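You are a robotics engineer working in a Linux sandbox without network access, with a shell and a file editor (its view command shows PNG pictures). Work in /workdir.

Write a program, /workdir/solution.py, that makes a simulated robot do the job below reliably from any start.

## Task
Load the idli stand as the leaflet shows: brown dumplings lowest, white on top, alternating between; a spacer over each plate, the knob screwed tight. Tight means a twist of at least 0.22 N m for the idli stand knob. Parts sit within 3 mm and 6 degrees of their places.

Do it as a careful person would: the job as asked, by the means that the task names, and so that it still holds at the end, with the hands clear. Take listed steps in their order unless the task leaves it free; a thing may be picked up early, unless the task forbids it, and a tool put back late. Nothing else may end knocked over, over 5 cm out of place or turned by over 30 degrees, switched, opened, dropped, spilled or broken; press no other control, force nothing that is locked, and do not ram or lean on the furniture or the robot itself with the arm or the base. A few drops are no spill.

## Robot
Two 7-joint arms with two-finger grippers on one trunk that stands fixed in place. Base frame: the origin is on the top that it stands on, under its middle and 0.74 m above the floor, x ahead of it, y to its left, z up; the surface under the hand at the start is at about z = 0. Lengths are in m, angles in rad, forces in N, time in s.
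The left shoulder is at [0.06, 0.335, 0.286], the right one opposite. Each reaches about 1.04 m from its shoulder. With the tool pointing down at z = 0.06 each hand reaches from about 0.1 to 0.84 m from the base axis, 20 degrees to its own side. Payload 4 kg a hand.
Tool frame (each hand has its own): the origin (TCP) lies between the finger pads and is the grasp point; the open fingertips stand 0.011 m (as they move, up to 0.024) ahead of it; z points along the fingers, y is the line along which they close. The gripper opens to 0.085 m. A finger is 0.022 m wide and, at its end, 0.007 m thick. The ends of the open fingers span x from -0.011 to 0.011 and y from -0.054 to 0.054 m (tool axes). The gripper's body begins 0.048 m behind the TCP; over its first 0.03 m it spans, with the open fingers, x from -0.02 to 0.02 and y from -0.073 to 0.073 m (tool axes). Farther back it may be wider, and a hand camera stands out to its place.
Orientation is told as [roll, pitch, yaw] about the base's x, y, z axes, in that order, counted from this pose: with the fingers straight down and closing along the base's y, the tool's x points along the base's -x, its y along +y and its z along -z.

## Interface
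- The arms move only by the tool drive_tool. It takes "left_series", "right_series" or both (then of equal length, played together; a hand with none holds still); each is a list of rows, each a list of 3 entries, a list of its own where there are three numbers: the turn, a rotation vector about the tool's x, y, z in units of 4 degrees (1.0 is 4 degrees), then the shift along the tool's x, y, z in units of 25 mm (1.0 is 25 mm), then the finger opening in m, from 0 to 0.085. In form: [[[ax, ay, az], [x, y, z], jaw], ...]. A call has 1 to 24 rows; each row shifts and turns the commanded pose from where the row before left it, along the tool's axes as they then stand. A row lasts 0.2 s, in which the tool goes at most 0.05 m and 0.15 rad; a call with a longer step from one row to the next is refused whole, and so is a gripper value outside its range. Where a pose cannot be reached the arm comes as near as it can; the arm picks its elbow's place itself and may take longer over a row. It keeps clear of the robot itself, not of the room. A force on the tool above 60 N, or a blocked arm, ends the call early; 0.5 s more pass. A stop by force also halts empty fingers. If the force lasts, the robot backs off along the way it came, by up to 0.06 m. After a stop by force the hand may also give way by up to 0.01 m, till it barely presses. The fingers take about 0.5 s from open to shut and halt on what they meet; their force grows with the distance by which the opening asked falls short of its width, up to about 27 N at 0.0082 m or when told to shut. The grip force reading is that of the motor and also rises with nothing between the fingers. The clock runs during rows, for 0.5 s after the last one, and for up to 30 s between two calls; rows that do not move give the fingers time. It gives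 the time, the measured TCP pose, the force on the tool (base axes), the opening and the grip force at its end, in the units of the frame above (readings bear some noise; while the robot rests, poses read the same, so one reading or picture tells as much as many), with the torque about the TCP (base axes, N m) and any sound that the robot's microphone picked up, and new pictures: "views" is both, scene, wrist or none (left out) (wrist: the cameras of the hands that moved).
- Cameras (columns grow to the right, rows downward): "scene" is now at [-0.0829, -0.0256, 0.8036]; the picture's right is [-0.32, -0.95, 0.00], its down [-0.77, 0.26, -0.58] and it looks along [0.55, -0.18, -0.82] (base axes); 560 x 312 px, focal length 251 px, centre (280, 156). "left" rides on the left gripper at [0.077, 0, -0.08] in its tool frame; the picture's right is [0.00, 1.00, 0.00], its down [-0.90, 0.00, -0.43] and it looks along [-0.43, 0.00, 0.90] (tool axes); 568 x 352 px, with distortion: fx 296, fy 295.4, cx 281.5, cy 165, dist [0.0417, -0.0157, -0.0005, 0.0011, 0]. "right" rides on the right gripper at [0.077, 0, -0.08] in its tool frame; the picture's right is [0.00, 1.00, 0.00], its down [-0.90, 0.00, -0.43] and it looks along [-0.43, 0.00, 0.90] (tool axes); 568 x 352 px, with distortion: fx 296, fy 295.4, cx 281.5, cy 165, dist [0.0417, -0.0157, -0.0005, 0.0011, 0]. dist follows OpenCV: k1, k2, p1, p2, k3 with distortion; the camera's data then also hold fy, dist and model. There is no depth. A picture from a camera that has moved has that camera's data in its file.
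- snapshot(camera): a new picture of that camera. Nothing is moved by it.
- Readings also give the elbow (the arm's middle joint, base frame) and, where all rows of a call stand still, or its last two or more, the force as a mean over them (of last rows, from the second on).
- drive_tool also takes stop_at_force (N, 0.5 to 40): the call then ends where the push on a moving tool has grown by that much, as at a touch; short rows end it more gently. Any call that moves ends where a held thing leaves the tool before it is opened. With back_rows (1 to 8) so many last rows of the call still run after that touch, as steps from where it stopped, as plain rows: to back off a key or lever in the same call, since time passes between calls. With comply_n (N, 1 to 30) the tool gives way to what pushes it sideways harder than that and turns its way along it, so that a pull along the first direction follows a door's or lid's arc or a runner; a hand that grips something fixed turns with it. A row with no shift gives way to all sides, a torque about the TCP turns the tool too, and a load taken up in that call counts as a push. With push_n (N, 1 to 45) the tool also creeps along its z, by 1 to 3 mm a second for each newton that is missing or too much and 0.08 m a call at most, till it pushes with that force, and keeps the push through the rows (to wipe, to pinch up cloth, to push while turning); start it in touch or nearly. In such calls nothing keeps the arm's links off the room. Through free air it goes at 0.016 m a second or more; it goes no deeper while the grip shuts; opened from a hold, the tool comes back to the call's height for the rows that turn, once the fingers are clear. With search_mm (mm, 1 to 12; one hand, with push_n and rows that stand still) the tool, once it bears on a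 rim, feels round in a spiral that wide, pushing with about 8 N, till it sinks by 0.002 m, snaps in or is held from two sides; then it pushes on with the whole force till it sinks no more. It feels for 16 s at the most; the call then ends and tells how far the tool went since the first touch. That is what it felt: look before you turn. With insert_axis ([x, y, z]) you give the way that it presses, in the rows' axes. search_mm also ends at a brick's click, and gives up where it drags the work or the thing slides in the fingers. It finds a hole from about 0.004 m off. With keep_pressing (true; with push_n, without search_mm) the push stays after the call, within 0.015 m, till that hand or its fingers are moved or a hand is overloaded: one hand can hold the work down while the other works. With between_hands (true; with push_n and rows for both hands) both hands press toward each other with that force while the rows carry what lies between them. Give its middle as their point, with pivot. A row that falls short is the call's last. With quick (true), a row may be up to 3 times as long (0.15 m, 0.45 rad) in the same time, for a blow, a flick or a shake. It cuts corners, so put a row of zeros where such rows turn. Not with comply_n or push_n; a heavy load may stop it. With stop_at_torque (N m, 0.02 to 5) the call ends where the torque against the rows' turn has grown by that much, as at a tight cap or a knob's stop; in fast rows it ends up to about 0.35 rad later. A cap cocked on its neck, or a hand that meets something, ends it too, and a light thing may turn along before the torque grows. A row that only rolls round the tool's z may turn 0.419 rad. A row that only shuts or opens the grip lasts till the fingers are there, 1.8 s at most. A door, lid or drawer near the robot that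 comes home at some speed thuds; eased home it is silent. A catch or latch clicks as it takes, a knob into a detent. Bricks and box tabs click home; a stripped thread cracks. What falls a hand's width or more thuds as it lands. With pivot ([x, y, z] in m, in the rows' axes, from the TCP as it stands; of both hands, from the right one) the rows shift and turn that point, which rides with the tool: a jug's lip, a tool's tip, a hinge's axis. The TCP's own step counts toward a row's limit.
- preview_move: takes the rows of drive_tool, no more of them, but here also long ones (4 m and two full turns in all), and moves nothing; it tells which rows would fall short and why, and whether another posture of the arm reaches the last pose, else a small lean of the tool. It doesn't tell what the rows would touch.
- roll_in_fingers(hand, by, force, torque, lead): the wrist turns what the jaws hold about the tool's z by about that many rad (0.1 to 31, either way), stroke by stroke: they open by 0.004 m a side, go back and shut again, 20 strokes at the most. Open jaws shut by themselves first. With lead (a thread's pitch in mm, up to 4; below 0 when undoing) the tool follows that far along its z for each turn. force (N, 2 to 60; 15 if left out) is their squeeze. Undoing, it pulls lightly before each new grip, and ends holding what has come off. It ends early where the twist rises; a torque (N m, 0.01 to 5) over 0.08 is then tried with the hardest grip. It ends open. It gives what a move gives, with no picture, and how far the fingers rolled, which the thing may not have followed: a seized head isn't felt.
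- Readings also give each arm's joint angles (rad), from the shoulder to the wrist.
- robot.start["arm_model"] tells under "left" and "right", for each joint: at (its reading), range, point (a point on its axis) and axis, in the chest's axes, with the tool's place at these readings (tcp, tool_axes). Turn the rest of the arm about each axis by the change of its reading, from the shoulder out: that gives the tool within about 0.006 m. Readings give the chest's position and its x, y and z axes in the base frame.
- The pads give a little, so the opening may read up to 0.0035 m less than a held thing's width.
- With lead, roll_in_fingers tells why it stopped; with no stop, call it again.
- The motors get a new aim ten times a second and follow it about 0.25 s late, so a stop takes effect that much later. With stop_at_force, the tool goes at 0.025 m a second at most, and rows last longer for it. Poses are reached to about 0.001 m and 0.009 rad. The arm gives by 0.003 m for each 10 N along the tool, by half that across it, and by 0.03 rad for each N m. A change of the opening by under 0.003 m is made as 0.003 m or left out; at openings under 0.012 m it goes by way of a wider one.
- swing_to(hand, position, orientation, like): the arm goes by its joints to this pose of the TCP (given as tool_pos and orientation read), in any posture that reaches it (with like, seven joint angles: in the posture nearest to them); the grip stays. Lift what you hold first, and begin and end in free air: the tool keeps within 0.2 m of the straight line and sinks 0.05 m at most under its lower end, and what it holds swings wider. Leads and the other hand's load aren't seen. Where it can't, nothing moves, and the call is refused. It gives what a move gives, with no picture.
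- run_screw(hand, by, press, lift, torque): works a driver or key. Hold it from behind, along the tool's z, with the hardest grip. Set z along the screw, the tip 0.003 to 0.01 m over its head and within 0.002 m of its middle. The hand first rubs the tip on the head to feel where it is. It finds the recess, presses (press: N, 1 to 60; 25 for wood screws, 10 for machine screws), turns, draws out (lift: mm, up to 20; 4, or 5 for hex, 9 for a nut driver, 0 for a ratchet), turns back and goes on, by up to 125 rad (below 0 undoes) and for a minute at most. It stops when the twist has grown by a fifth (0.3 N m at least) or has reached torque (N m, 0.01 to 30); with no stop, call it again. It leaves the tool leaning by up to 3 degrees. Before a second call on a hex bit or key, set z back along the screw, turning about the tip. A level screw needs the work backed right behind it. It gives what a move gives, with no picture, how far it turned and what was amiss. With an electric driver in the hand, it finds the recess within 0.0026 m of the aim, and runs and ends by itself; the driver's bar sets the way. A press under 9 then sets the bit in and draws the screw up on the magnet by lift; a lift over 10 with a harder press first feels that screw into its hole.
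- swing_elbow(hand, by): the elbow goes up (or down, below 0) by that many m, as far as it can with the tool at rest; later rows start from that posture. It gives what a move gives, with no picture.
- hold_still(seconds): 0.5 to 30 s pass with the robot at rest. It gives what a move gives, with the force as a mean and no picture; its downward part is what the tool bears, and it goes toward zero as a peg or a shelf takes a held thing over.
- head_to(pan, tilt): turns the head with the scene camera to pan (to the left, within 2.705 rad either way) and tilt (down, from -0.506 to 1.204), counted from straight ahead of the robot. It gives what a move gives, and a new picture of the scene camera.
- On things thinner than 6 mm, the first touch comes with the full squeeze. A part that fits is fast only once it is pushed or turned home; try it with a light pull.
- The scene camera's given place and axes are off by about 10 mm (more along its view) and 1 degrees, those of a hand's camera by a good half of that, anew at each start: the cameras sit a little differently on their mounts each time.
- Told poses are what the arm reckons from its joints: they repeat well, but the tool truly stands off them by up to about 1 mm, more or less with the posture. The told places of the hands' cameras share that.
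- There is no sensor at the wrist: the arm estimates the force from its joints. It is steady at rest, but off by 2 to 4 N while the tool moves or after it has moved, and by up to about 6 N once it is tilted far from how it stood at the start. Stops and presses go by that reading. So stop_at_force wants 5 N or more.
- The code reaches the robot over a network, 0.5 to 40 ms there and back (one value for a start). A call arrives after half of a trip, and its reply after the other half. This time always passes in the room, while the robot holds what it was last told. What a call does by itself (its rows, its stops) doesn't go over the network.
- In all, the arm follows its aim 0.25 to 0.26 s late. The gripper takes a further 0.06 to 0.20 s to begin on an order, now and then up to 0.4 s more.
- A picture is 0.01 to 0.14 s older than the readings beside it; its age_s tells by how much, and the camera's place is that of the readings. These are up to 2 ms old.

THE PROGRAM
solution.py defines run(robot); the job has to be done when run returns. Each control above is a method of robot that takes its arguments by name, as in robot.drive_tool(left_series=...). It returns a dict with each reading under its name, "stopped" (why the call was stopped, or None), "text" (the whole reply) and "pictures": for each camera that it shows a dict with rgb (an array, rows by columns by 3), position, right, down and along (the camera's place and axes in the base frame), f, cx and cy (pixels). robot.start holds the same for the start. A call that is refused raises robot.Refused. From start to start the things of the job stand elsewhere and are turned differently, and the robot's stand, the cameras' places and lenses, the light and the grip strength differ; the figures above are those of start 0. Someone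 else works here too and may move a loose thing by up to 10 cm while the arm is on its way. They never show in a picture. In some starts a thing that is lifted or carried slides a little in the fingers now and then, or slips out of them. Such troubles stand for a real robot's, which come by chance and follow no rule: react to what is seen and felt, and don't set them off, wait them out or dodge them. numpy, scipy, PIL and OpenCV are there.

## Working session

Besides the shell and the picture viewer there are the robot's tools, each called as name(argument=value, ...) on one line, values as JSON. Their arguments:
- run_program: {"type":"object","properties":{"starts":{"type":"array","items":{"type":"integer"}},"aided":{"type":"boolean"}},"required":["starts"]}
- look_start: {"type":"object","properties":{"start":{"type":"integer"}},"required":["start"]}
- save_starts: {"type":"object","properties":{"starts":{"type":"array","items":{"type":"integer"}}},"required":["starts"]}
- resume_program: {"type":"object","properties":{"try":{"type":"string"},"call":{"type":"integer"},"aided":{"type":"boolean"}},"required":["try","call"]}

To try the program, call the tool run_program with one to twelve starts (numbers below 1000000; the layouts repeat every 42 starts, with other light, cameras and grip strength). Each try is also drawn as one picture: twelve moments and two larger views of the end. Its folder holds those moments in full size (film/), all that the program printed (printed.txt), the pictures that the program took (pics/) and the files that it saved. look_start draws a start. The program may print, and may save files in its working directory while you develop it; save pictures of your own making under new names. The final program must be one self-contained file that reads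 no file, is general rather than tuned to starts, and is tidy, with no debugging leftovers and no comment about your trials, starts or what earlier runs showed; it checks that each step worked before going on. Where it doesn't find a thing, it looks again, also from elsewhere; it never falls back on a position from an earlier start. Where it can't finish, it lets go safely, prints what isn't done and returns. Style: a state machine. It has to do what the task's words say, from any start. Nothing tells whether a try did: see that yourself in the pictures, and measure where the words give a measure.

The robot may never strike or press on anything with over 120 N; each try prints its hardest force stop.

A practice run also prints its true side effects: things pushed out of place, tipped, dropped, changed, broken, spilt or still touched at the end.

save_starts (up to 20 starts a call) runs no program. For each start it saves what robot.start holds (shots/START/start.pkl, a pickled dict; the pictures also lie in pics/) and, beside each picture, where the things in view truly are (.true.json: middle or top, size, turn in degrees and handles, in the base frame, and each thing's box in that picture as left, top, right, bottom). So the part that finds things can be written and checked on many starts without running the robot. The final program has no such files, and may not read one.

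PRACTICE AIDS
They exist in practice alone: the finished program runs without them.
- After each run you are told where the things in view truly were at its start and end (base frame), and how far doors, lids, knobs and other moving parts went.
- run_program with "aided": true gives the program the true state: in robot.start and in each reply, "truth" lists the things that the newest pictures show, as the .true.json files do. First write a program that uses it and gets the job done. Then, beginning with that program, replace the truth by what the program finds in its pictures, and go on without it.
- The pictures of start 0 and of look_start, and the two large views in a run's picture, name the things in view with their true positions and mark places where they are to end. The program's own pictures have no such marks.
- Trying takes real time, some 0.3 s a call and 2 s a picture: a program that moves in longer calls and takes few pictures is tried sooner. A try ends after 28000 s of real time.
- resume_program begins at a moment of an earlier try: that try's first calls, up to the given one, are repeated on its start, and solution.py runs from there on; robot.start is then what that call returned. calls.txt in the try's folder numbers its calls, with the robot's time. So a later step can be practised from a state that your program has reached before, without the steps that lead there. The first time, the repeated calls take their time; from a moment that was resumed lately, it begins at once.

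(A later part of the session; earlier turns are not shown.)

```bash
cd /workdir; wc -l src/*.py; cat src/m_job.py
```

```text
    88 src/a_head.py
   110 src/b_arm.py
    89 src/d_view.py
   122 src/e_room.py
   147 src/f_things.py
   364 src/f_when_seen.py
   166 src/g_plan.py
   418 src/h_world.py
   227 src/k_rig.py
   897 src/m_job.py
  2628 total

# ---------------------------------------------------------------- the job

@dataclass(frozen=True)
class Step:
    """One part of the leaflet's build."""
    kind: Kind
    tier: int
    well: int = 0

    def __str__(self):
        return "the knob" if self.kind is KNOB else f"{self.kind.name} of tier {self.tier + 1}"


FILLINGS = ((BROWN,) * 4, (BROWN, WHITE) * 2, (WHITE,) * 4)
RECIPE = [step for tier, filling in enumerate(FILLINGS) for step in (
    Step(PLATE, tier), Step(SPACER, tier), *(Step(kind, tier, well) for well, kind in enumerate(filling)))]
RECIPE.append(Step(KNOB, len(FILLINGS)))

MOST_TRIES, MOST_TROUBLES, MOST_TRANSFERS, MOST_REDONE = 12, 60, 25, 4
SNUG = (0.0018, 0.0026)                     # how far off its well's middle a dumpling may be: at first, after setbacks
STILL_SNUG = (0.0020, 0.0023, 0.0026)       # the same at a review, by the mean of one, two and three views
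SEAT_TWIST, PROOF_TWIST = 0.39, 0.33        # N m
STAND_PRESS = 15                            # N on the knob, so that the stand does not turn along
NEAR_SHIFTS = np.vstack([ring(radius, 0, 16) for radius in (0.02, 0.03, 0.04, 0.046)])     # of the stand
FAR_SHIFTS = np.vstack([ring(radius, 0, 16) for radius in (0.07, 0.10, 0.13, 0.16)])

State = Enum("State", "SURVEY SEARCH LOCATE INSPECT CALIBRATE CHOOSE AIM PICK CARRY THREAD FILL SCREW TIGHTEN "
                      "CHECK REVIEW RECOVER PUT_BACK SET_DOWN FINISH GIVE_UP END")


class Job:
    """The state machine. Each state is the method of that name, and returns the next state."""

    def __init__(self, robot):
        self.rig = Rig(robot)
        self.world = World({side: hand.arm for side, hand in self.rig.hands.items()})
        self.hand = self.rig.hands["right"]     # the hand at work; the other one is parked
        self.plan = None                        # the transfer under way
        self.cut_off = []                       # (side, joints) of postures to which no way was found
        self.placed = {}                        # step of the recipe: the part that has been seen in its place
        self.review_due = False                 # whether the top plate's dumplings may have been disturbed
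        self.redone = 0                         # steps that a review has taken back
        self.tries = 0                          # setbacks at the present step
        self.fumbles = 0                        # setbacks with the part that is in the hand
        self.troubles = 0
        self.transfers = 0                      # parts that were moved to other places than the stand
        self.hints = []                         # where missing parts were last known to be
        self.searches = 0                       # searches that did not find every part
        self.written_off = 0                    # parts that the last search did not find
        self.unsure = False                     # whether a part went to the stand and has not been checked
        self.astray = False                     # whether the stand was missed at its place
        self.tight = False                      # whether the knob has borne the proof twist

    def run(self):
        state = State.SURVEY
        while state is not State.END:
            try:
                state = getattr(self, state.name.lower())()
            except Trouble as trouble:
                print(f"{state.name}: {trouble}")
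                self.tries += 1
                self.troubles += 1
                if state in (State.FINISH, State.GIVE_UP):
                    state = State.END
                elif self.tries > MOST_TRIES or self.troubles > MOST_TROUBLES:
                    state = State.GIVE_UP
                else:
                    state = State.RECOVER if self.world.tray else State.SURVEY

    # ------------------------------------------------------------ helpers

    @property
    def step(self):
        """The first step of the recipe that is not done, or None."""
        return next((step for step in RECIPE if step not in self.placed), None)

    def joints(self):
        return {side: hand.joints for side, hand in self.rig.hands.items()}

    def goal(self, step=None):
        """Where the part of a step, or of the present one, belongs by the latest look at the stand."""
        step, top = step or self.step, self.world.top()
        seat = at_height(top.at, COLLAR_TOP + TIER * step.tier)
        if step.kind is PLATE:
            first = self.world.stack[0] if self.world.stack else top
            return Thing(PLATE, seat, turn(2, first.yaw + 45 * DEG * step.tier))
        if step.kind in DUMPLINGS:
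            return Thing(step.kind, well_of(top, step.well))
        return Thing(step.kind, seat + HUB_TOP * UP * (step.kind is SPACER))

    def snug(self):
        return np.interp(self.tries, (0, 3), SNUG)

    def building(self):
        """Whether the transfer under way goes onto the stand, rather than to a spot on the table."""
        return self.world.on_stand(self.plan.goal)

    def follow(self, hand, goal, obstacles):
        """Swings a hand to a posture; False if there is no free way."""
        if travel_cost(hand.joints, goal) < 0.02:
            return True
        upright = hand.pose[1].T @ UP if hand.load else None
        stops = route(hand.arm, obstacles, hand.joints, goal, hand.balls(), upright)
        for joints in stops or []:
            hand.swing(joints)
        return stops is not None

    def park(self, hand):
        other, rest = self.rig.hands[opposite(hand.side)], self.world.parked[hand.side]
        if travel_cost(hand.joints, rest) > 0.3 and not self.follow(
                hand, rest, self.world.obstacles((other.side, other.joints))):
            raise Trouble(f"no free way to park the {hand.side} arm")

    def try_travel(self, side, joints):
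        """Makes this the hand at work and takes it to a posture; False if there is no free way."""
        self.park(self.rig.hands[opposite(side)])
        self.hand = self.rig.hands[side]
        return self.follow(self.hand, joints, self.world.around(side))

    def travel(self, side, joints):
        if not self.try_travel(side, joints):
            raise Trouble(f"no free way for the {side} arm")

    def reluctance(self, side):
        """A cost for changing to the other hand; a higher one if its camera has yet to be measured."""
        if side == self.hand.side:
            return 0.0
        return 1.5 if self.rig.hands[side].mount is None and self.hand.mount is not None else 0.5

    def tour(self, side, choices):
        """Pictures from some of these postures, each as unlike the earlier ones as can be."""
        choices = np.reshape(choices, (-1, 7))
        positions, axes = self.world.arms[side].forward(choices)[:2]
        traits = np.c_[axes[:, :, 0], 2 * axes[:, :, 2], 6 * positions]
        novelty = np.full(len(choices), 3.0)
        for _ in range(min(len(choices), 10)):
            best = np.argmax(novelty - 0.12 * travel_cost(choices, self.rig.hands[side].joints))
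            novelty = np.minimum(novelty, np.linalg.norm(traits - traits[best], axis=1))
            if self.try_travel(side, choices[best]):
                yield self.hand.look()

    def look_at(self, point, distance, sides=SIDES, leans=(20, 40, 60), part=None):
        """A picture of a point, by the hand that gets one most easily; None if neither does.

        With `part`, nothing may stand between the camera and that part.
        """
        options = []
        for side in sides:
            now = self.rig.hands[side].joints
            rated = [(cost + 0.3 * travel_cost(joints, now) + self.reluctance(side), side, joints)
                     for cost, joints in self.world.viewpoints(side, point, distance, leans)
                     if part is None or self.world.in_sight(side, joints, part)]
            options += sorted(rated, key=itemgetter(0))[:12:4]
        for _, side, joints in sorted(options, key=itemgetter(0)):
            if self.try_travel(side, joints):
                return self.hand.look()
        return None

    def aim_anew(self, goal):
        """Gives the held part another goal; False if the hand has no good way down to it."""
        world, hand, plan = self.world, self.hand, self.plan
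        headings = HEADINGS
        if world.keyed(goal):
            headings = plan.pick_heading + goal.yaw - plan.part.yaw + np.arange(4) * 90 * DEG
        rated = world.approaches(hand.side, goal, plan.place_lean, headings, world.around(hand.side))
        costs = finite(rated.cost + 0.3 * travel_cost(rated.joints, hand.joints)).ravel()
        if costs.min() < 7:
            plan.goal, plan.place_joints = goal, rated.joints.reshape(-1, 7)[costs.argmin()]
        return costs.min() < 7

    def observe(self, view):
        before = list(self.world.loose)
        self.world.observe(view)
        self.hints += [part.at for part in before if part not in self.world.loose]

    def forget(self, part):
        """Strikes a part off the list, so that it is looked for anew."""
        if part in self.world.loose:
            self.world.loose.remove(part)
        self.world.fallen |= part.upset or bool(self.world.plate_under(part))
        self.hints.append(part.at)

    def missing(self):
        return sum(max(self.world.lacking(kind), 0) for kind in SUPPLY) + (self.world.stand is None)

    # ------------------------------------------------------------ getting to know the table

    def survey(self):
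        """Finds the table, the leaflet and the tray, and gets both arms out of the way."""
        world = self.world
        views = [self.rig.masked(View(self.rig.robot.snapshot(camera="scene")["pictures"]["scene"]))]
        for hand in self.rig.hands.values():
            hand.move(at_height(hand.pose[0], 0.45), step=0.04)
        views += [self.rig.look_from_head(pan, 0.95) for pan in (-0.7, 0.7, 0.0)]
        world.table, world.leaflet = find_leaflet(views, find_table(views))
        world.choose_parking()
        tray = find_tray(views, world.table.centre, 0.7, 0.006)
        view = self.look_at(world.leaflet.world((0, -LEAFLET_DEPTH / 2, 0)), 0.42)
        if view:
            rough, world.leaflet = world.leaflet, refine_leaflet([view], world.leaflet)
            world.table = Patch(world.table.centre + world.leaflet.centre - rough.centre,
                                world.leaflet.heading, TABLE_SIZE)
        self.look_at_tray(tray.centre)
        return State.SEARCH

    def look_at_tray(self, around):
        view = self.look_at(around, 0.40)
        if view is None:
            raise Trouble("neither hand can look at the tray")
        self.world.tray = find_tray([view], around, 0.24, 0.002)
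        self.observe(view)

    def search(self):
        """Looks over the table, closer and from elsewhere each round, until no part is missing."""
        world, hints = self.world, []
        if world.lacking(BROWN) + world.lacking(WHITE) > 0 and any(world.tray.inset(hint) > 0 for hint in self.hints):
            self.look_at_tray(world.tray.centre)
        for hint in reversed(self.hints):
            if len(hints) < 3 and all(gap(hint, other) > 0.08 for other in hints):
                hints.append(at_height(hint, 0))
        looks = [(hint, distance, None) for distance in (0.30, 0.40) for hint in hints]
        if world.fallen and world.stack:    # under the rim of the plates
            looks += [(point, 0.25, Thing(SPACER, point))
                      for point in world.stand.at + ring(PLATE.radius - 0.004, 0, 4, self.searches)]
        aside = 0.06 * min(self.searches, 1) * flat(2.4 * self.searches)
        for distance, columns, rows in ((0.40, (0, -0.3, 0.3), (0.08, -0.18)),
                                        (0.32, (-0.12, 0.12, -0.36, 0.36, -0.56, 0.56), (0.14, -0.08, -0.3))):
            looks += [(world.table.world((x, y, 0)) + aside, distance, None) for x in columns for y in rows]
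        for point, distance, part in looks:
            if not self.missing():
                break
            view = self.look_at(point, distance, part=part)
            if view:
                self.observe(view)
        self.hints, self.written_off = [], self.missing()
        self.searches += self.written_off > 0
        if world.stand is None or not self.candidates():
            world.fallen, world.mirages = world.stand is not None, []
            raise Trouble(f"nothing found for {self.step}" if world.stand else "the stand is not found")
        return State.CHOOSE

    def locate(self):
        """Looks for the stand round its last place. A bare stand that is not there is searched for anew."""
        world = self.world
        aside = 0.06 * min(self.tries // 2, 1) * flat(2.4 * self.tries)
        for distance, leans in ((0.42, (20, 40, 60)), (0.34, (20, 40, 60)), (0.48, (0, 20))):
            view = self.look_at(world.top().at + aside, distance, leans=leans)
            if view and world.follow_stand(view):
                self.astray = False
                return State.CHOOSE
        if world.mounted() == [world.stand]:
            self.hints.append(world.stand.at)
            world.stand, self.astray = None, False
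        raise Trouble("the stand is not found")

    def inspect(self):
        """Looks at a part that has fallen from three sides, to learn how it lies."""
        world = self.world
        guess = next(part for part in world.loose if part.doubt)
        first = next(filter(None, (self.look_at(guess.middle, distance, part=part)
                                   for part in (guess, None) for distance in (0.17, 0.28))), None)
        side, part = self.hand.side, None
        if first:
            choices = [joints for cost, joints in world.viewpoints(side, guess.middle, 0.20, (-25, -15, 60))
                       if cost < 7 and world.in_sight(side, joints, guess)]
            part = attitude([first, *islice(self.tour(side, choices), 2)], guess)
        world.loose.remove(guess)
        if part is None:
            world.mirages.append(guess)
            self.hints.append(guess.at)
        else:
            part.at[2] += world.floor(part) - part.bottom
            part.credit = 2
            world.loose.append(part)
        return State.CHOOSE

    def calibrate(self):
        """Measures how the camera sits on the hand, from several views of one plate."""
        world, side = self.world, self.plan.side
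        offers = [(plate, [joints for distance in (0.19, 0.26, 0.37) for cost, joints in world.viewpoints(
            side, plate.middle, distance, (20, 42, 3)) if cost < 4])
            for plate in world.loose + [world.top()] if plate.kind is PLATE]
        offers = sorted((offer for offer in offers if len(offer[1]) >= 6),
                        key=lambda offer: len(offer[1]) / (3 if offer[0] in world.stack else 1), reverse=True)
< truncated lines 298-593 >
..._DOWN
        if self.plan.part.upset and not hand.feels_load():
            raise Trouble(f"the {kind.name} slipped")
        if self.building() and (kind is PLATE or self.astray):
            self.peek()
        if self.building() and gap(self.goal().at, self.plan.goal.at) > 0.008 and not self.aim_anew(self.goal()):
            return State.PUT_BACK
        self.travel(hand.side, self.plan.place_joints)
        if self.plan.goal.doubt:
            return State.SET_DOWN
        self.unsure = self.building()
        if kind is KNOB and self.building():
            hand.roll(np.pi - hand.roll_left(-1))
        view = hand.look()
        if not self.check_load(view):
            raise Trouble(f"the {kind.name} does not sit in the fingers as it did")
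        if not self.building():
            return State.SET_DOWN
        if kind is not PLATE:
            view.cover(hand.held.place(1.1 * hand.held.skin(24)))
            self.expect_stand(view)
        return State.SCREW if kind is KNOB else State.FILL if kind in DUMPLINGS else State.THREAD

    def present(self, goal, z, **options):
        """Holds the part level over a goal, with its base at height z."""
        hand, part = self.hand, self.hand.held
        axes = Rotation.align_vectors([UP], [part.axes[:, 2]])[0].as_matrix() @ hand.pose[1]
        if self.world.keyed(goal):
            axes = turn(2, wrap(goal.yaw - hand.load.carried_to(np.zeros(3), axes).yaw, 90 * DEG)) @ axes
        hand.reach(at_height(goal.at, z), axes, hand.load.at, **options)

    def headroom(self, goal):
        """How far the hand may go down, over a goal, till the held part or the fingers are just short of a touch."""
        hand = self.hand
        position, axes = hand.pose
        fingers = position[2] - finger_drop(goal.kind, np.arccos(min(-axes[2, 2], 1)))
        return min(hand.held.bottom - goal.at[2] - 0.002, fingers - self.world.deck(goal))

    def let_go(self, opening):
        """Opens the fingers and goes up from the part."""
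        hand, part = self.hand, self.hand.held
        hand.load = None
        hand.grip(opening)
        self.withdraw(part)
        hand.grip(0.085)

    def feel_for_rod(self, goal):
        """Dabs the held part down, each time where the rod is likeliest, until it passes the rod's shoulder."""
        hand = self.hand
        offsets = level_grid((0, 0), 0.004, 0.00025)
        chance = 1 / (1 + (np.linalg.norm(offsets, axis=-1) / 0.0015) ** 2) ** 2
        for _ in range(24):
            best = offsets.reshape(-1, 3)[ndimage.gaussian_filter(chance, 1.5, mode="constant").argmax()]
            self.present(Thing(goal.kind, goal.at + best, goal.axes), ROD_TOP + 0.005)
            hand.rise(-0.032, step=0.005, stop_at_force=5)
            miss = np.linalg.norm(offsets - at_height(hand.held.at - goal.at, 0), axis=-1)
            if hand.held.at[2] > (ROD_TOP + ROD_SHOULDER) / 2:
                chance *= 1 - 0.9 * np.exp(-(miss / 0.0012) ** 4)
            else:
                chance *= (1 - 0.85 * np.exp(-(miss / 0.0006) ** 4)) * (0.05 + np.exp(-(miss / 0.0018) ** 4))
                if hand.held.at[2] > ROD_SHOULDER - 0.007:
                    hand.nudge_down(8)
                if hand.held.at[2] < ROD_SHOULDER - 0.007:
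                    return
            hand.rise(ROD_TOP + 0.005 - hand.held.at[2])
        raise Trouble(f"the {goal.kind.name} does not find the rod")

    def thread(self):
        """Lowers a plate or a spacer down the rod until it rests."""
        hand, goal = self.hand, self.goal()
        self.feel_for_rod(goal)
        for _ in range(5):
            hand.rise(goal.at[2] - 0.006 - hand.held.at[2], step=0.006, stop_at_force=6)
            stuck_at = hand.held.at[2]
            if stuck_at < goal.at[2] + 0.003:
                break
            hand.nudge_down(10)
            if hand.held.at[2] > stuck_at - 0.003:
                if stuck_at < goal.at[2] + 0.009:
                    break
                hand.rise(0.004)
        else:
            raise Trouble(f"the {goal.kind.name} does not go down the rod")
        self.let_go(goal.kind.clear)
        return State.CHECK

    def fill(self):
        """Puts a dumpling into its well, after a close look at the plate."""
        hand, goal, top = self.hand, self.goal(), self.world.top()
        self.present(goal, goal.at[2] + 0.025)
        view = hand.look()
        view.cover(hand.held.place(1.1 * hand.held.skin(24)))
        cover_rod(view, self.world.stand)
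        sighting = fit(view, top, STACKED, 0.003)
        if sighting and len(sighting.holes) >= 3:
            well = well_of(sighting.thing, self.step.well)
            if gap(well, goal.at) < 0.004:
                goal.at[:2] = well[:2]
        self.present(goal, hand.held.at[2] - self.headroom(goal), step=0.006, within=0.0005)
        self.let_go(0.044)
        return State.CHECK

    def screw(self):
        """Sets the knob on the rod and gives it the first turn, after which it has to bear a light pull.

        A second look, half a turn from the first one, evens out the camera's error.
        """
        hand, first = self.hand, self.goal().at
        hand.roll(-hand.roll_left(-1))
        view = hand.look()
        view.cover(hand.held.place(1.1 * hand.held.skin(24)))
        self.expect_stand(view)
        middle = (first + self.goal().at) / 2
        if gap(first, middle) > 0.004:
            raise Trouble("the stand is not where it was")
        aside = 0.0015 * min(self.tries // 2, 1) * flat(2.4 * self.tries)
        self.present(Thing(KNOB, middle + aside), ROD_TOP + 0.006, within=0.0004)
        in_the_air = hand.bears
        hand.rise(-0.014, step=0.003, stop_at_force=6)
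        hand.press_down(6)
        hand.roll(hand.roll_left(1), step=0.3, push_n=6)
        if not hand.is_held_down(in_the_air):
            raise Trouble("the knob did not catch the thread")
        hand.load = None
        return State.TIGHTEN

    def tighten(self):
        """Runs the knob down stroke by stroke, pressing the stand to the table, and proves it tight."""
        seat = self.goal().at + 0.004 * UP + grip_offset(KNOB, 0.0, 0.0)
        if np.linalg.norm(self.hand.pose[0] - seat) > 0.02:
            self.travel(self.plan.side, self.plan.place_joints)
            self.expect_stand(self.hand.look())
            self.hand.reach(seat + 0.035 * UP)
        hand = self.hand

        def regrip(back):
            hand.move(hand.pose[0])
            hand.grip(KNOB.clear)
            if back:
                hand.roll(-hand.roll_left(-1))
            hand.reach(seat, tool_axes(bearing((0, 0), hand.pose[1][:, 0]), 0.0), within=0.001)
            self.take_hold(hand, KNOB)
            hand.press_down(STAND_PRESS)

        for number in range(18):
            regrip(back=True)
            if hand.roll(hand.roll_left(1), step=0.3, stop_at_torque=SEAT_TWIST) or number >= 8:
                regrip(back=hand.roll_left(1) < 1.2)
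                if hand.roll(min(hand.roll_left(1), 1.8), step=0.09, stop_at_torque=PROOF_TWIST):
                    break
        else:
            raise Trouble("the knob does not get tight")
        self.tight = True
        hand.move(hand.pose[0])
        hand.grip(KNOB.clear)
        hand.rise(0.07)
        hand.grip(0.085)
        return State.CHECK

    def sight_goal(self, view):
        """The present step's part at its place in a picture, or None."""
        world, kind = self.world, self.step.kind
        if kind is PLATE:
            return world.follow_stand(view, self.goal())
        if world.follow_stand(view) is None:
            return None
        if kind in DUMPLINGS:
            cover_rod(view, world.stand)
        goal = self.goal()
        if kind is KNOB and not self.tight:
            goal.at[2] += 0.004
        sighting = fit(view, goal, STANDING if kind in DUMPLINGS else STACKED, 0.006)
        return sighting if in_place(sighting, goal) else None

    def check(self):
        """Looks whether the present step's part sits in its place; from elsewhere too, if it does not show."""
        world, kind = self.world, self.step.kind
        fresh, self.unsure = self.unsure, False
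        views = chain([self.hand.look()] if fresh else [],
                      (self.look_at(self.goal().at, distance, [self.hand.side], leans)
                       for distance, leans in ((0.22, (20, 40)), (0.28, (0, 40)), (0.40, (20, 40, 60)))))
        for view in filter(None, views):
            sighting = self.sight_goal(view)
            if sighting:
                break
        else:
            self.hints.append(world.stand.at)
            world.fallen = True
            raise Trouble(f"{self.step} is not seen in its place")
        if kind is KNOB and not self.tight:
            self.unsure = True
            return State.TIGHTEN
        part, goal = sighting.thing, self.goal()
        if kind in DUMPLINGS and fresh and (world.fallen or self.fumbles) and pleats(view, part) < 0.3:
            world.loose.append(Thing(kind, part.at, doubt=True))
            return State.CHOOSE
        if kind in DUMPLINGS and gap(part.at, goal.at) > self.snug() or world.keyed(goal) and (
                abs(wrap(part.yaw - goal.yaw, 90 * DEG)) > 3 * DEG):
            world.loose.append(Thing(kind, at_height(part.at, goal.at[2]), turn(2, part.yaw)))
            raise Trouble(f"{self.step} has to be set right")
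        world.stack.append(Thing(kind, goal.at, turn(2, part.yaw)))
        self.placed[self.step] = world.stack[-1]
        self.tries, self.review_due = 0, self.redone < MOST_REDONE
        self.observe(view)
        return State.CHOOSE

    def review(self):
        """Looks whether the top plate's dumplings still sit well, and takes back the steps of those that do not."""
        world, side, top = self.world, self.hand.side, self.world.top()
        self.review_due = False
        offsets = {step: [] for step, part in self.placed.items()
                   if part.kind in DUMPLINGS and world.plate_under(part) is top}
        choices = [joints for cost, joints in world.viewpoints(side, top.middle, 0.24, (20, 5, 35)) if cost < 7]
        views = filter(world.follow_stand, self.tour(side, choices))
        doubted = []
        for limit, view in zip(STILL_SNUG, views):
            cover_rod(view, world.stand)
            for part in world.stack:
                if part.kind in (SPACER, KNOB) and part.at[2] > top.at[2]:
                    view.cover(part.place(1.05 * part.skin(24)))
            for step, seen in offsets.items():
                goal = self.goal(step)
                sighting = fit(view, goal, STANDING, 0.006)
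                if in_place(sighting, goal) and sighting.shown > 0.7:
                    seen.append((sighting.thing.at - goal.at)[:2])
            doubted = [step for step, seen in offsets.items() if not seen or np.hypot(*np.mean(seen, 0)) > limit]
            if not doubted:
                break
        for step in doubted:
            part = self.placed.pop(step)
            world.stack.remove(part)
            world.loose.append(Thing(part.kind, part.at, doubt=True))
        self.redone += len(doubted)
        if doubted:
            world.fallen = True
            raise Trouble(f"{doubted[0]} no longer sits well")
        return State.CHOOSE

    # ------------------------------------------------------------ when it goes otherwise

    def recover(self):
        """Gets the hand clear, and finds out whether it still has its part."""
        world, hand = self.world, self.hand
        hand.aim = hand.pose
        self.fumbles += 1
        if not hand.load:
            hand.grip(max(hand.opening, hand.width + 0.012) if hand.width < 0.07 else 0.085)
        near = world.stand and gap(hand.pose[0], world.stand.at) < 0.15
        height = max((ROD_TOP + 0.07 if near else 0.12) - hand.pose[0][2], 0.01)
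        if hand.rise(height, step=0.015, stop_at_force=10) and hand.load:
            self.let_go(hand.load.kind.clear)
        if hand.load and not self.check_load(hand.look()):
            self.fumbles += 1
            if not hand.feels_load():
                self.hints += [self.plan.part.at, hand.held.at]
                hand.load, world.fallen, self.review_due = None, True, self.redone < MOST_REDONE
        if hand.load:
            return State.CARRY if self.fumbles < 3 else State.PUT_BACK
        hand.grip(0.085)
        return State.CHECK if self.unsure else State.CHOOSE

    def put_back(self):
        """Takes a part that cannot go on to its goal to a free place, where it can be taken anew."""
        part = self.plan.part
        for point in self.world.free_spots(part, part.at, 30)[self.tries // 3:]:
            goal = Thing(part.kind, point, doubt=bool(part.kind.rests))
            if self.aim_anew(goal) and self.try_travel(self.hand.side, self.plan.place_joints):
                self.unsure = False
                return State.SET_DOWN
        raise Trouble(f"there is no place to put the {part.kind.name} down")

    def set_down(self):
        """Puts the held part on the table or on the tray."""
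        world, hand, goal = self.world, self.hand, self.plan.goal
        if goal.doubt or goal.kind in DUMPLINGS:
            hand.reach(goal.at + 0.05 * UP, point=hand.load.middle, within=0.002)
            hand.rise(-self.headroom(goal), step=0.005, stop_at_force=6)
        else:
            above = 0.01 if goal.kind is STAND else 0.03
            self.present(goal, goal.at[2] + above)
            hand.rise(-above - 0.008, step=0.004, stop_at_force=5)
        self.let_go(goal.kind.clear)
        if goal.kind is STAND:
            world.shift_stand(world.stand.at, goal.at)
        else:
            goal.credit = 2
            world.loose.append(goal)
        self.observe(hand.look())
        self.transfers += 1
        return State.CHOOSE if self.transfers < MOST_TRANSFERS else State.GIVE_UP

    def finish(self):
        self.park(self.hand)
        print("The idli stand is loaded and its knob is tight.")
        return State.END

    def give_up(self):
        """Sets down what is in the hand, gets clear and tells what is left."""
        print("Not done:", ", ".join(str(step) for step in RECIPE if step not in self.placed) or "the last look")
        hand = self.hand
        hand.aim = hand.pose
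        with suppress(Trouble):
            if hand.load and hand.load.kind is not STAND:
                hand.rise(max(ROD_TOP + 0.01 - hand.held.bottom, 0.005), step=0.015, stop_at_force=10)
                self.put_back()
                self.set_down()
        with suppress(Trouble):
            if hand.load:
                hand.rise(-hand.held.bottom, step=0.006, stop_at_force=5)
        hand.load = None
        hand.grip(min(hand.width + 0.02, 0.085))
        hand.move(at_height(hand.pose[0], max(hand.pose[0][2], ROD_TOP + 0.09)))
        return State.END


def run(robot):
    Job(robot).run()
```

```bash
cd /workdir; cat src/k_rig.py
```

```text
# ---------------------------------------------------------------- moving and looking

ARM_GIVE = 0.0006           # m by which the commanded pose leads the tool for each N of push
SOFT_HOLD = 0.45            # N of grip force that empty fingers at rest do not read
FIRM_HOLD = 1.2             # N of grip force that hold a dumpling however it lies
MOTOR_RUNS = 4.0            # N of grip force that moving fingers may read
STILL = (np.zeros(3), np.zeros(3))


class Trouble(Exception):
    """A step did not go as planned; the state machine looks again and tries anew."""


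def finger_hulls(opening):
    """Corner points, in the tool frame, of convex pieces that cover the fingers in a picture."""
    tip, half = fingertip(opening), opening / 2
    pad = [(x, half + y, tip - z) for x in (-0.0115, 0.0115) for y in (-0.0005, 0.008) for z in (-0.0005, 0.04)]
    link = [(x, y, z) for x in (-0.015, 0.015) for y, z in (
        (half + 0.002, tip - 0.022), (half + 0.016, tip - 0.018), (0.075, -0.055), (half + 0.002, -0.06))]
    return [np.array(piece) * (1, side, 1) for piece in (pad, link) for side in (-1, 1)]


class Hand:
    """One arm with its gripper and camera."""

    def __init__(self, rig, side):
        self.rig, self.side = rig, side
        self.arm = Arm(rig.robot.start, side)
        self.mount = None       # the correction of the camera's told pose, once measured
        self.load = None        # the part that it holds, in the tool frame
        self.opening = 0.085
        self.aim = self.pose

    def reading(self, name):
        return np.array(self.rig.state[f"{self.side}_{name}"], float)

    @property
    def pose(self):
        return self.reading("tool_pos"), axes_from_angles(self.reading("orientation"))

    @property
    def joints(self):
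        return self.reading("joint angles")

    @property
    def width(self):
        return float(self.reading("width"))

    @property
    def bears(self):
        """The downward force on the tool."""
        return -self.reading("ft_force")[2]

    @property
    def held(self):
        """The part that it holds, in the base frame."""
        return self.load.carried_to(*self.pose)

    def feels_load(self):
        """Whether the fingers press on something."""
        if self.load.kind in DUMPLINGS:
            return self.squeeze(self.opening)
        return self.width > 0.005 and self.reading("grasp_force") > 10

    def balls(self):
        return np.vstack([hand_balls(self.width)] + ([self.load.balls()] if self.load else []))

    def play(self, rows, **options):
        """Drives rows of (turn, shift) in tool axes; returns why they were stopped, or None."""
        series = [[np.divide(spin, 4 * DEG).tolist(), np.divide(shift, 0.025).tolist(), self.opening]
                  for spin, shift in rows]
        stopped = None
        while series and not stopped:
            stopped = self.rig.call("drive_tool", **{f"{self.side}_series": series[:24]}, **options)["stopped"]
            series = series[24:]
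        if stopped and self.load and "left the tool" in stopped:
            self.aim = self.pose
            raise Trouble(f"the {self.load.kind.name} slipped")
        return stopped

    def move(self, position, axes=None, step=0.025, **options):
        """Goes straight to a pose. Returns why the move was stopped, or None."""
        start, start_axes = self.aim
        axes = start_axes if axes is None else axes
        spin = rotation_vector(start_axes.T @ axes)
        count = max(1, int(np.ceil(max(np.linalg.norm(position - start) / step, np.linalg.norm(spin) / 0.1))))
        stopped = self.play([(spin / count, (position - start) / count @ start_axes @ rotation(spin * i / count))
                             for i in range(count)], **options)
        there = np.linalg.norm(self.pose[0] - position) < 0.004 and not stopped
        self.aim = (np.array(position), axes) if there else self.pose
        return stopped

    def rise(self, height, **options):
        return self.move(self.aim[0] + height * UP, **options)

    def reach(self, target, axes=None, point=np.zeros(3), within=0.0006, **options):
        """Brings a point of the tool frame to a target, and corrects what the readings show to be left."""
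        axes = self.aim[1] if axes is None else axes
        stopped = self.move(target - axes @ point, axes, **options)
        for tolerance in (0.012, 0.006, 0.004):
            error = target - self.pose[0] - self.pose[1] @ point
            if stopped or np.linalg.norm(error) > tolerance:
                raise Trouble(f"the {self.side} hand did not get there ({stopped or 'it fell short'})")
            if np.abs(error).max() < within:
                break
            stopped = self.move(self.aim[0] + 0.8 * error)

    def grip(self, opening):
        self.opening = float(opening)
        self.play([STILL] * 2)

    def squeeze(self, opening, least=SOFT_HOLD):
        """Closes on something soft and gives the fingers time to come to rest; whether they then feel it."""
        self.opening = opening
        forces = []
        for count in (8, 2, 2, 2, 2):
            forces = [] if self.play([STILL] * count) else forces + [self.reading("grasp_force")]
            if len(forces) > 1 and least < max(forces) and max(forces[-2:]) < MOTOR_RUNS:
                return True
        return len(forces) > 2 and min(forces) > least

    def close_in(self, openings, least):
        """Tries these openings on something soft, by steps that cannot crush it, till the fingers feel it."""
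        for opening in openings:
            self.grip(0.041)
            self.grip(0.0375)
            if self.squeeze(opening, least):
                return True
        return False

    def roll(self, angle, step=0.4, **options):
        """Turns about the tool's z, with any push built up first. Returns whether a rising twist stopped it."""
        count = int(np.ceil(abs(angle) / step))
        push = options.get("push_n", 0)
        still = [STILL] * (4 if push else 0)
        stopped = self.play(still + [(angle / count * UP, np.zeros(3)) for _ in range(count)], **options)
        position, axes = self.pose
        self.aim = (position if stopped else position + ARM_GIVE * push * axes[:, 2] if push else self.aim[0]), axes
        return bool(stopped) and "torque" in stopped

    def roll_left(self, direction):
        """How far the wrist can still roll that way (+1 or -1) about the tool's z."""
        ends = np.sort(self.arm.limits[6] * self.arm.sign[6] * direction)
        return ends[1] - 0.15 - self.joints[6] * self.arm.sign[6] * direction

    def press_down(self, force):
        self.play([STILL] * 4, push_n=force, insert_axis=(-UP @ self.pose[1]).tolist())
        self.aim = self.pose[0] - ARM_GIVE * force * UP, self.aim[1]

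    def nudge_down(self, force):
        """Presses down for a moment, then eases off."""
        before = self.pose[0][2]
        self.press_down(force)
        if self.pose[0][2] < before - 0.003:
            self.aim = self.pose[0], self.aim[1]
        else:
            self.rise(ARM_GIVE * force)

    def is_held_down(self, in_the_air):
        """Whether what the fingers hold resists a light pull; `in_the_air` is what the tool bears when it does not."""
        for _ in range(5):
            self.rise(0.003)
            if self.bears > in_the_air + 7:
                self.rise(-0.003)
                return True
        return False

    def swing(self, joints, splits=2):
        """Goes to a posture by the joints; in halves where the whole is refused."""
        position, axes = self.arm.forward(joints)[:2]
        try:
            reply = self.rig.call("swing_to", hand=self.side, position=position.tolist(),
                                  orientation=angles_from_axes(axes).tolist(), like=joints.tolist())
        except Trouble:
            if not splits:
                raise
            for stop in ((self.joints + joints) / 2, joints):
                self.swing(stop, splits - 1)
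            return
        self.aim = position, axes
        if reply["stopped"] or np.linalg.norm(self.pose[0] - position) > 0.008:
            self.aim = self.pose
            raise Trouble(f"the {self.side} arm's swing was stopped ({reply['stopped']})")

    def look(self):
        view = self.close_up(self.rig.robot.snapshot(camera=self.side)["pictures"][self.side])
        return self.rig.masked(view, self)

    def close_up(self, picture):
        """A picture of this hand's camera, in which only the fingers count as being in the way."""
        view, (position, axes) = View(picture, self.mount), self.pose
        for piece in finger_hulls(self.width):
            view.cover(position + piece @ axes.T)
        return view


class Rig:
    """The robot: its two hands, its head and its latest readings."""

    def __init__(self, robot):
        self.robot = robot
        self.state = robot.start
        self.hands = {side: Hand(self, side) for side in SIDES}

    def call(self, name, **arguments):
        try:
            self.state = getattr(self.robot, name)(**arguments)
        except self.robot.Refused as refusal:
            raise Trouble(f"{name} was refused ({refusal})") from None
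        return self.state

    def masked(self, view, carrier=None):
        """Marks where the robot itself shows in a picture taken by a hand or by the head."""
        view.cover(np.vstack([ring(TRUNK_FOOT[2], z, 16) for z in (0, TRUNK_FOOT[3])]))
        view.cover(TRUNK_BRACKET.world([(*corner * TRUNK_BRACKET.size, z) for z in (TRUNK_FOOT[3], BRACKET_TOP)
                                        for corner in np.array(list(product((-0.5, 0.5), repeat=2)))]))
        view.hide(np.array([(MAST_AT + MAST_SLOPE * z, 0, z, MAST_RADIUS) for z in np.arange(BRACKET_TOP, 0.7, 0.025)]))
        for hand in self.hands.values():
            view.hide(np.array([(*hand.arm.shoulder[:2], z, 0.05) for z in np.arange(0.02, 0.32, 0.04)]))
            if hand is not carrier:
                view.hide(hand.arm.balls(hand.joints, hand_balls(hand.width)))
        return view

    def look_from_head(self, pan, tilt):
        return self.masked(View(self.call("head_to", pan=pan, tilt=tilt)["pictures"]["scene"]))
```

```bash
cd /workdir; sed -n 296,596p src/m_job.py
```

```text
                    raise Trouble("the plate to measure the camera by is not where it was")
            else:
                views.append(view)
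                sightings.append(sighting)
            if len(views) == 7:
                break
        if len(views) < 4:
            raise Trouble("the plate's holes do not show well enough")
        first = sightings[0].thing
        level = Thing(PLATE, at_height(first.at, plate.at[2]), turn(2, first.yaw))
        mount, scatter = measure_mount(views, sightings, level)
        if scatter > 1.6:
            raise Trouble("the pictures of the plate disagree")
        self.hand.mount = mount
        self.look_at_tray(world.tray.centre)
        return State.CHOOSE

    # ------------------------------------------------------------ deciding

    def candidates(self):
        """The loose parts that would do for the present step: any that lie on a plate, or else all."""
        world = self.world
        parts = [part for part in world.loose if part.kind is self.step.kind]
        strays = list(filter(world.on_stand, parts)) or list(filter(world.plate_under, parts))
        return sorted(strays or parts, key=lambda part: gap(part.at, self.goal().at))

    def workable(self, options):
        """The first of these transfers for which there is a free way; later ones after setbacks."""
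        world, unlike = self.world, []
        for option in sorted(options, key=lambda option: option.cost + self.reluctance(option.side)):
            if all(option.side != other.side or travel_cost(option.pick_joints, other.pick_joints)
                   + travel_cost(option.place_joints, other.place_joints) > 0.8 for other in unlike):
                unlike.append(option)
        unlike = [option for option in unlike if option.cost < unlike[0].cost + 4]
        skip = self.tries // 2 % max(len(unlike), 1)
        untried = (option for option in unlike[skip:] + unlike[:skip] if all(
            side != option.side or travel_cost(joints, option.pick_joints) > 0.4 for side, joints in self.cut_off))
        for option in islice(untried, 4):
            arm, part = world.arms[option.side], option.part
            position, axes = arm.forward(option.pick_joints)[:2]
            load = part.seen_from(position - world.hover(part), axes)
            now = self.rig.hands[option.side].joints
            if not route(arm, world.around(option.side), now, option.pick_joints, hand_balls(0.085)):
                self.cut_off.append((option.side, option.pick_joints))
            elif part.kind is STAND or route(
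                    arm, world.around(option.side, [part]), option.pick_joints, option.place_joints,
                    np.vstack([hand_balls(part.kind.width), load.balls()]), axes.T @ UP):
                return option
        return None

    def first_workable(self, offers):
        """A workable transfer out of the first few of these lists of transfers that are not empty."""
        return next(filter(None, map(self.workable, islice(filter(None, offers), 3))), None)

    def staging(self, part, goal=None):
        """A transfer that puts a part on a free spot, upright, and where it can be taken for a given goal."""
        world = self.world
        if part.upset:
            return self.workable(world.turnings(part, self.joints()))

        def leads_on(moved):
            onward = world.transfers(moved, goal, world.parked, [part])
            return bool(onward) and onward[0].cost < 5.5

        spots = (Thing(part.kind, point, turn(2, part.yaw))
                 for point in world.free_spots(part, (part.at + (goal or part).at) / 2, 25)
                 if gap(point, part.at) > 0.05)
        return self.first_workable(world.transfers(part, moved, self.joints())
                                   for moved in spots if goal is None or leads_on(moved))

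    def stand_shift(self, shifts, ease):
        """A transfer that lifts the stand by its rod, by the first of these shifts after which it can be built on."""
        world, stand, goal = self.world, self.world.stand, self.goal()
        points = (stand.at + shift for shift in shifts
                  if world.stand_can_go(shift) and world.can_build_at(stand.at + shift, ease)
                  and world.within_reach(Thing(goal.kind, goal.at + shift)))
        return self.first_workable(world.transfers(stand, Thing(STAND, point), self.joints(), world.stack)
                                   for point in points)

    def relocation(self):
        """A transfer that brings the stand into reach, by as short a way as will do."""
        return (self.stand_shift(NEAR_SHIFTS, 2.0) or self.stand_shift(NEAR_SHIFTS, 3.5)
                or self.stand_shift(FAR_SHIFTS, 2.0))

    def clearing(self, part):
        """A transfer that takes a neighbour away from a part that no hand can get at."""
        world = self.world
        rims = {other: gap(other.middle, part.middle) - other.kind.radius for other in world.loose if other is not part}
        if not world.on_stand(part):
            rims[world.stand] = gap(world.stand.at, part.middle) - world.top().kind.radius
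        for other in sorted((other for other in rims if rims[other] < 0.06), key=rims.get)[:3]:
            if other is world.stand:
                shifts = sorted(NEAR_SHIFTS, key=lambda shift: -gap(other.at + shift, part.middle))
                plan = self.stand_shift(shifts[:len(shifts) // 4], 4.0)
            else:
                plan = self.staging(other)
            if plan:
                part.doubt = bool(part.kind.rests)
                return plan
        return None

    def preparation(self):
        """A transfer that takes a small part away from the stand, before the plates make it hard to get at."""
        world = self.world
        for part in world.loose:
            if part.kind in (SPACER, KNOB) and not world.stays_in_reach(part):
                height = COLLAR_TOP + (len(FILLINGS) * TIER if part.kind is KNOB else HUB_TOP)
                plan = self.staging(part, Thing(part.kind, at_height(world.stand.at, height)))
                if plan:
                    return plan
        return None

    def ways_ahead(self, parts, goal):
        """Transfers that lead on to the present step, in their order of choice; None for each that cannot be made."""
        world = self.world
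        yield from (self.staging(part) for part in world.loose if part.upset)
        if not world.can_build_at(world.stand.at, 6.5 if world.stack else 4.0):
            yield self.relocation()
        if not world.stack:
            yield self.preparation()
        yield from (self.workable(world.transfers(part, goal, self.joints())) for part in parts)
        if world.within_reach(goal):
            yield from (self.staging(part, goal) for part in parts)
            yield from map(self.clearing, self.candidates())
        else:
            yield self.relocation()

    def choose(self):
        """Picks the next transfer: strays off the plates, toppled parts upright, then the recipe's step."""
        world, step = self.world, self.step
        if self.astray:
            return State.LOCATE
        if world.stand and any(part.doubt for part in world.loose):
            return State.INSPECT
        self.written_off = min(self.written_off, self.missing())
        if step and (self.missing() > self.written_off or not world.stand or not self.candidates()):
            return State.SEARCH
        if self.review_due and (not step or step.kind in (PLATE, KNOB)) and not any(map(world.on_stand, world.loose)):
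            return State.REVIEW
        if not step:
            return State.FINISH
        goal, parts = self.goal(), [part for part in self.candidates() if not part.upset]
        self.cut_off = []
        in_the_way = [part for part in world.loose if part not in parts and (
            world.on_stand(part) or goal.kind is PLATE and world.plate_under(part))]
        if not in_the_way and parts and goal.kind.rests and np.linalg.norm(parts[0].at - goal.at) < SNUG[0]:
            world.loose.remove(parts[0])
            return State.CHECK
        plans = map(self.staging, in_the_way) if in_the_way else self.ways_ahead(parts, goal)
        self.plan = next(filter(None, plans), None)
        if self.plan is None:
            for part in in_the_way or self.candidates():
                self.forget(part)
            raise Trouble(f"no way found to place {step}")
        if self.rig.hands[self.plan.side].mount is None:
            return State.CALIBRATE
        return State.AIM if self.plan.goal.kind is PLATE and self.building() else State.PICK

    # ------------------------------------------------------------ one transfer

    def aim(self):
        """Finds the rod from where the plate will be held, as the plate will hide it."""
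        self.travel(self.plan.side, self.plan.place_joints)
        self.expect_stand(self.hand.look())
        return State.PICK

    def expect_stand(self, view):
        """Follows the stand in a picture, which has to show it where the transfer under way leads."""
        self.astray = self.world.follow_stand(view) is None
        if self.astray or gap(self.goal().at, self.plan.goal.at) > 0.012:
            raise Trouble("the stand is not where it was")

    def sight_part(self, view, part):
        """A loose part as a picture from just above shows it, or None."""
        world = self.world
        if part is world.stand:
            return world.follow_stand(view) and part
        if part.upset:
            pointing = bearing((0, 0), part.axes[:, 2])
            return attitude([view], part, [(part.tilt, pointing + off * DEG) for off in (0, -7, 7)])
        accept = (lambda sighting: in_place(sighting, part)) if world.on_stand(part) else confirmed
        sighting = find_near(view, part, STANDING, accept, [other for other in world.things() if other is not part])
        if sighting is None and part.kind is BROWN and world.fallen:
            return attitude([view], part, [(0.0, 0.0)])
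        return sighting and sighting.thing

    def pick(self):
        """Looks at the part from above, takes it and lifts it."""
        world, plan = self.world, self.plan
        part, kind, planned = plan.part, plan.part.kind, plan.part.at.copy()
        self.travel(plan.side, plan.pick_joints)
        hand = self.hand
        view = hand.look()
        seen = self.sight_part(view, part)
        if seen is None:
            self.forget(part)
            self.observe(view)
            raise Trouble(f"the {kind.name} is not where it was")
        part.at, part.axes, part.credit = seen.at, seen.axes, 2
        if gap(part.at, planned) > 0.012 and not world.plate_under(part) and not world.on_stand(part):
            part.at[2] += world.ground(part.middle) - part.bottom
            part.doubt = world.fallen and bool(kind.rests)
        self.observe(view)
        free = world.approaches(plan.side, part, plan.pick_lean, np.array([plan.pick_heading]),
                                world.around(plan.side, world.mounted() if kind is STAND else [part]))
        if gap(part.at, planned) > 0.012 or not np.isfinite(free.cost).any():
            raise Trouble(f"the way down to the {kind.name} has to be planned anew")
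        grip = world.grip(part, plan.pick_heading, plan.pick_lean)
        hand.opening = kind.clear
        hand.move(grip + world.hover(part), tool_axes(plan.pick_heading, plan.pick_lean))
        hand.reach(grip + PLUMB_WAY * UP)
        hand.reach(grip, step=0.008, stop_at_force=7)
        self.take_hold(hand, kind, part.upset, part.upset and plan.place_lean == plan.pick_lean)
        hand.load = part.seen_from(*hand.pose)
        hand.load.at[1] -= hand.load.middle[1]
        self.fumbles = 0
        if part in world.loose:
            world.loose.remove(part)
        if kind is STAND:
            hand.rise(0.01)
            return State.SET_DOWN
        self.withdraw(part)
        return State.CARRY

    def withdraw(self, part):
        """Goes up from the grip on a part, with it or without."""
        grip, hover = self.hand.aim[0], self.world.hover(part)
        for offset in [PLUMB_WAY * UP, hover] if hover[:2].any() else [hover]:
            self.hand.move(grip + offset, step=0.015)

    @staticmethod
    def take_hold(hand, kind, toppled=False, askew=False):
        """Shuts the fingers on a part. The light hold on an upright dumpling may not be felt; a picture will tell."""
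        if kind not in DUMPLINGS:
            hand.grip(0.0)
            held = abs(hand.width - kind.width) < (0.011 if askew else 0.004)
        elif toppled:
            held = hand.close_in((0.034, 0.033, 0.032, 0.031, 0.030, 0.029), FIRM_HOLD)
        else:
            held = hand.close_in((0.034, 0.034, 0.033), SOFT_HOLD)
        if not held and (toppled or kind not in DUMPLINGS):
            raise Trouble(f"the fingers did not shut on the {kind.name}")

    def check_load(self, view):
        """Measures how the part sits in the fingers; False if it is not seen there."""
        hand, kind = self.hand, self.hand.load.kind
        if kind not in DUMPLINGS and abs(hand.width - kind.width) > 0.004:
            return False
        along = turn(2, bearing((0, 0), hand.pose[1][:, 1]))
        shifts = {PLATE: (0.003, 0.003), SPACER: (0.002, 0), KNOB: (0.0007, 0.004)}.get(kind, (0.001, 0.002))
        ways = freedom((0.0005, *shifts), (0.05, 0.02, 0.02) if kind is PLATE else (), along)
        top_face = ring(SPACER.radius, SPACER.height, 72) if kind is SPACER and not hand.held.upset else None
        fits = [fit(hand.close_up(view.picture), hand.held, ways, reach, top_face) for reach in (0.003, 0.008)]
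        near, far = (sighting.support if in_fingers(sighting) else 0.0 for sighting in fits)
        sighting, support = (fits[1], far) if not near or far > near + 0.12 else (fits[0], near)
        if not support or kind in DUMPLINGS and support < 0.8 and not hand.feels_load():
            return False
        hand.load = sighting.thing.seen_from(*hand.pose)
        return True

    def peek(self):
        """Looks past the held part, whether the stand is still where it was."""
        world, hand, top = self.world, self.hand, self.world.top()
        leans = self.plan.place_lean / DEG - np.array([15, 30] if hand.load.kind is PLATE else [0, 15])
        options = [(cost + 0.3 * travel_cost(joints, hand.joints) + 0.6 * travel_cost(joints, self.plan.place_joints),
                    joints) for sight in PAST_LOAD for distance in (0.33, 0.40)
                   for cost, joints in world.viewpoints(hand.side, top.middle, distance, leans, sight, hand.balls())]
        for _ in range(2):
            if not options:
                break
            best = min(options, key=itemgetter(0))[1]
            options = [option for option in options if travel_cost(option[1], best) > 0.5]
            if self.try_travel(hand.side, best):
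                view = hand.look()
                view.cover(hand.held.place(1.05 * hand.held.skin(24)))
                self.astray = world.follow_stand(view, slack=0.009) is None
                if not self.astray:
                    break
        if self.astray:
            raise Trouble("the stand is not where it was")

    def carry(self):
        """Brings the part over its place, and looks at both."""
        hand, kind = self.hand, self.hand.load.kind
        if kind is STAND:
            return State.SET_DOWN
        if self.plan.part.upset and not hand.feels_load():
            raise Trouble(f"the {kind.name} slipped")
        if self.building() and (kind is PLATE or self.astray):
            self.peek()
        if self.building() and gap(self.goal().at, self.plan.goal.at) > 0.008 and not self.aim_anew(self.goal()):
            return State.PUT_BACK
        self.travel(hand.side, self.plan.place_joints)
        if self.plan.goal.doubt:
            return State.SET_DOWN
        self.unsure = self.building()
        if kind is KNOB and self.building():
            hand.roll(np.pi - hand.roll_left(-1))
        view = hand.look()
        if not self.check_load(view):
            raise Trouble(f"the {kind.name} does not sit in the fingers as it did")
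```

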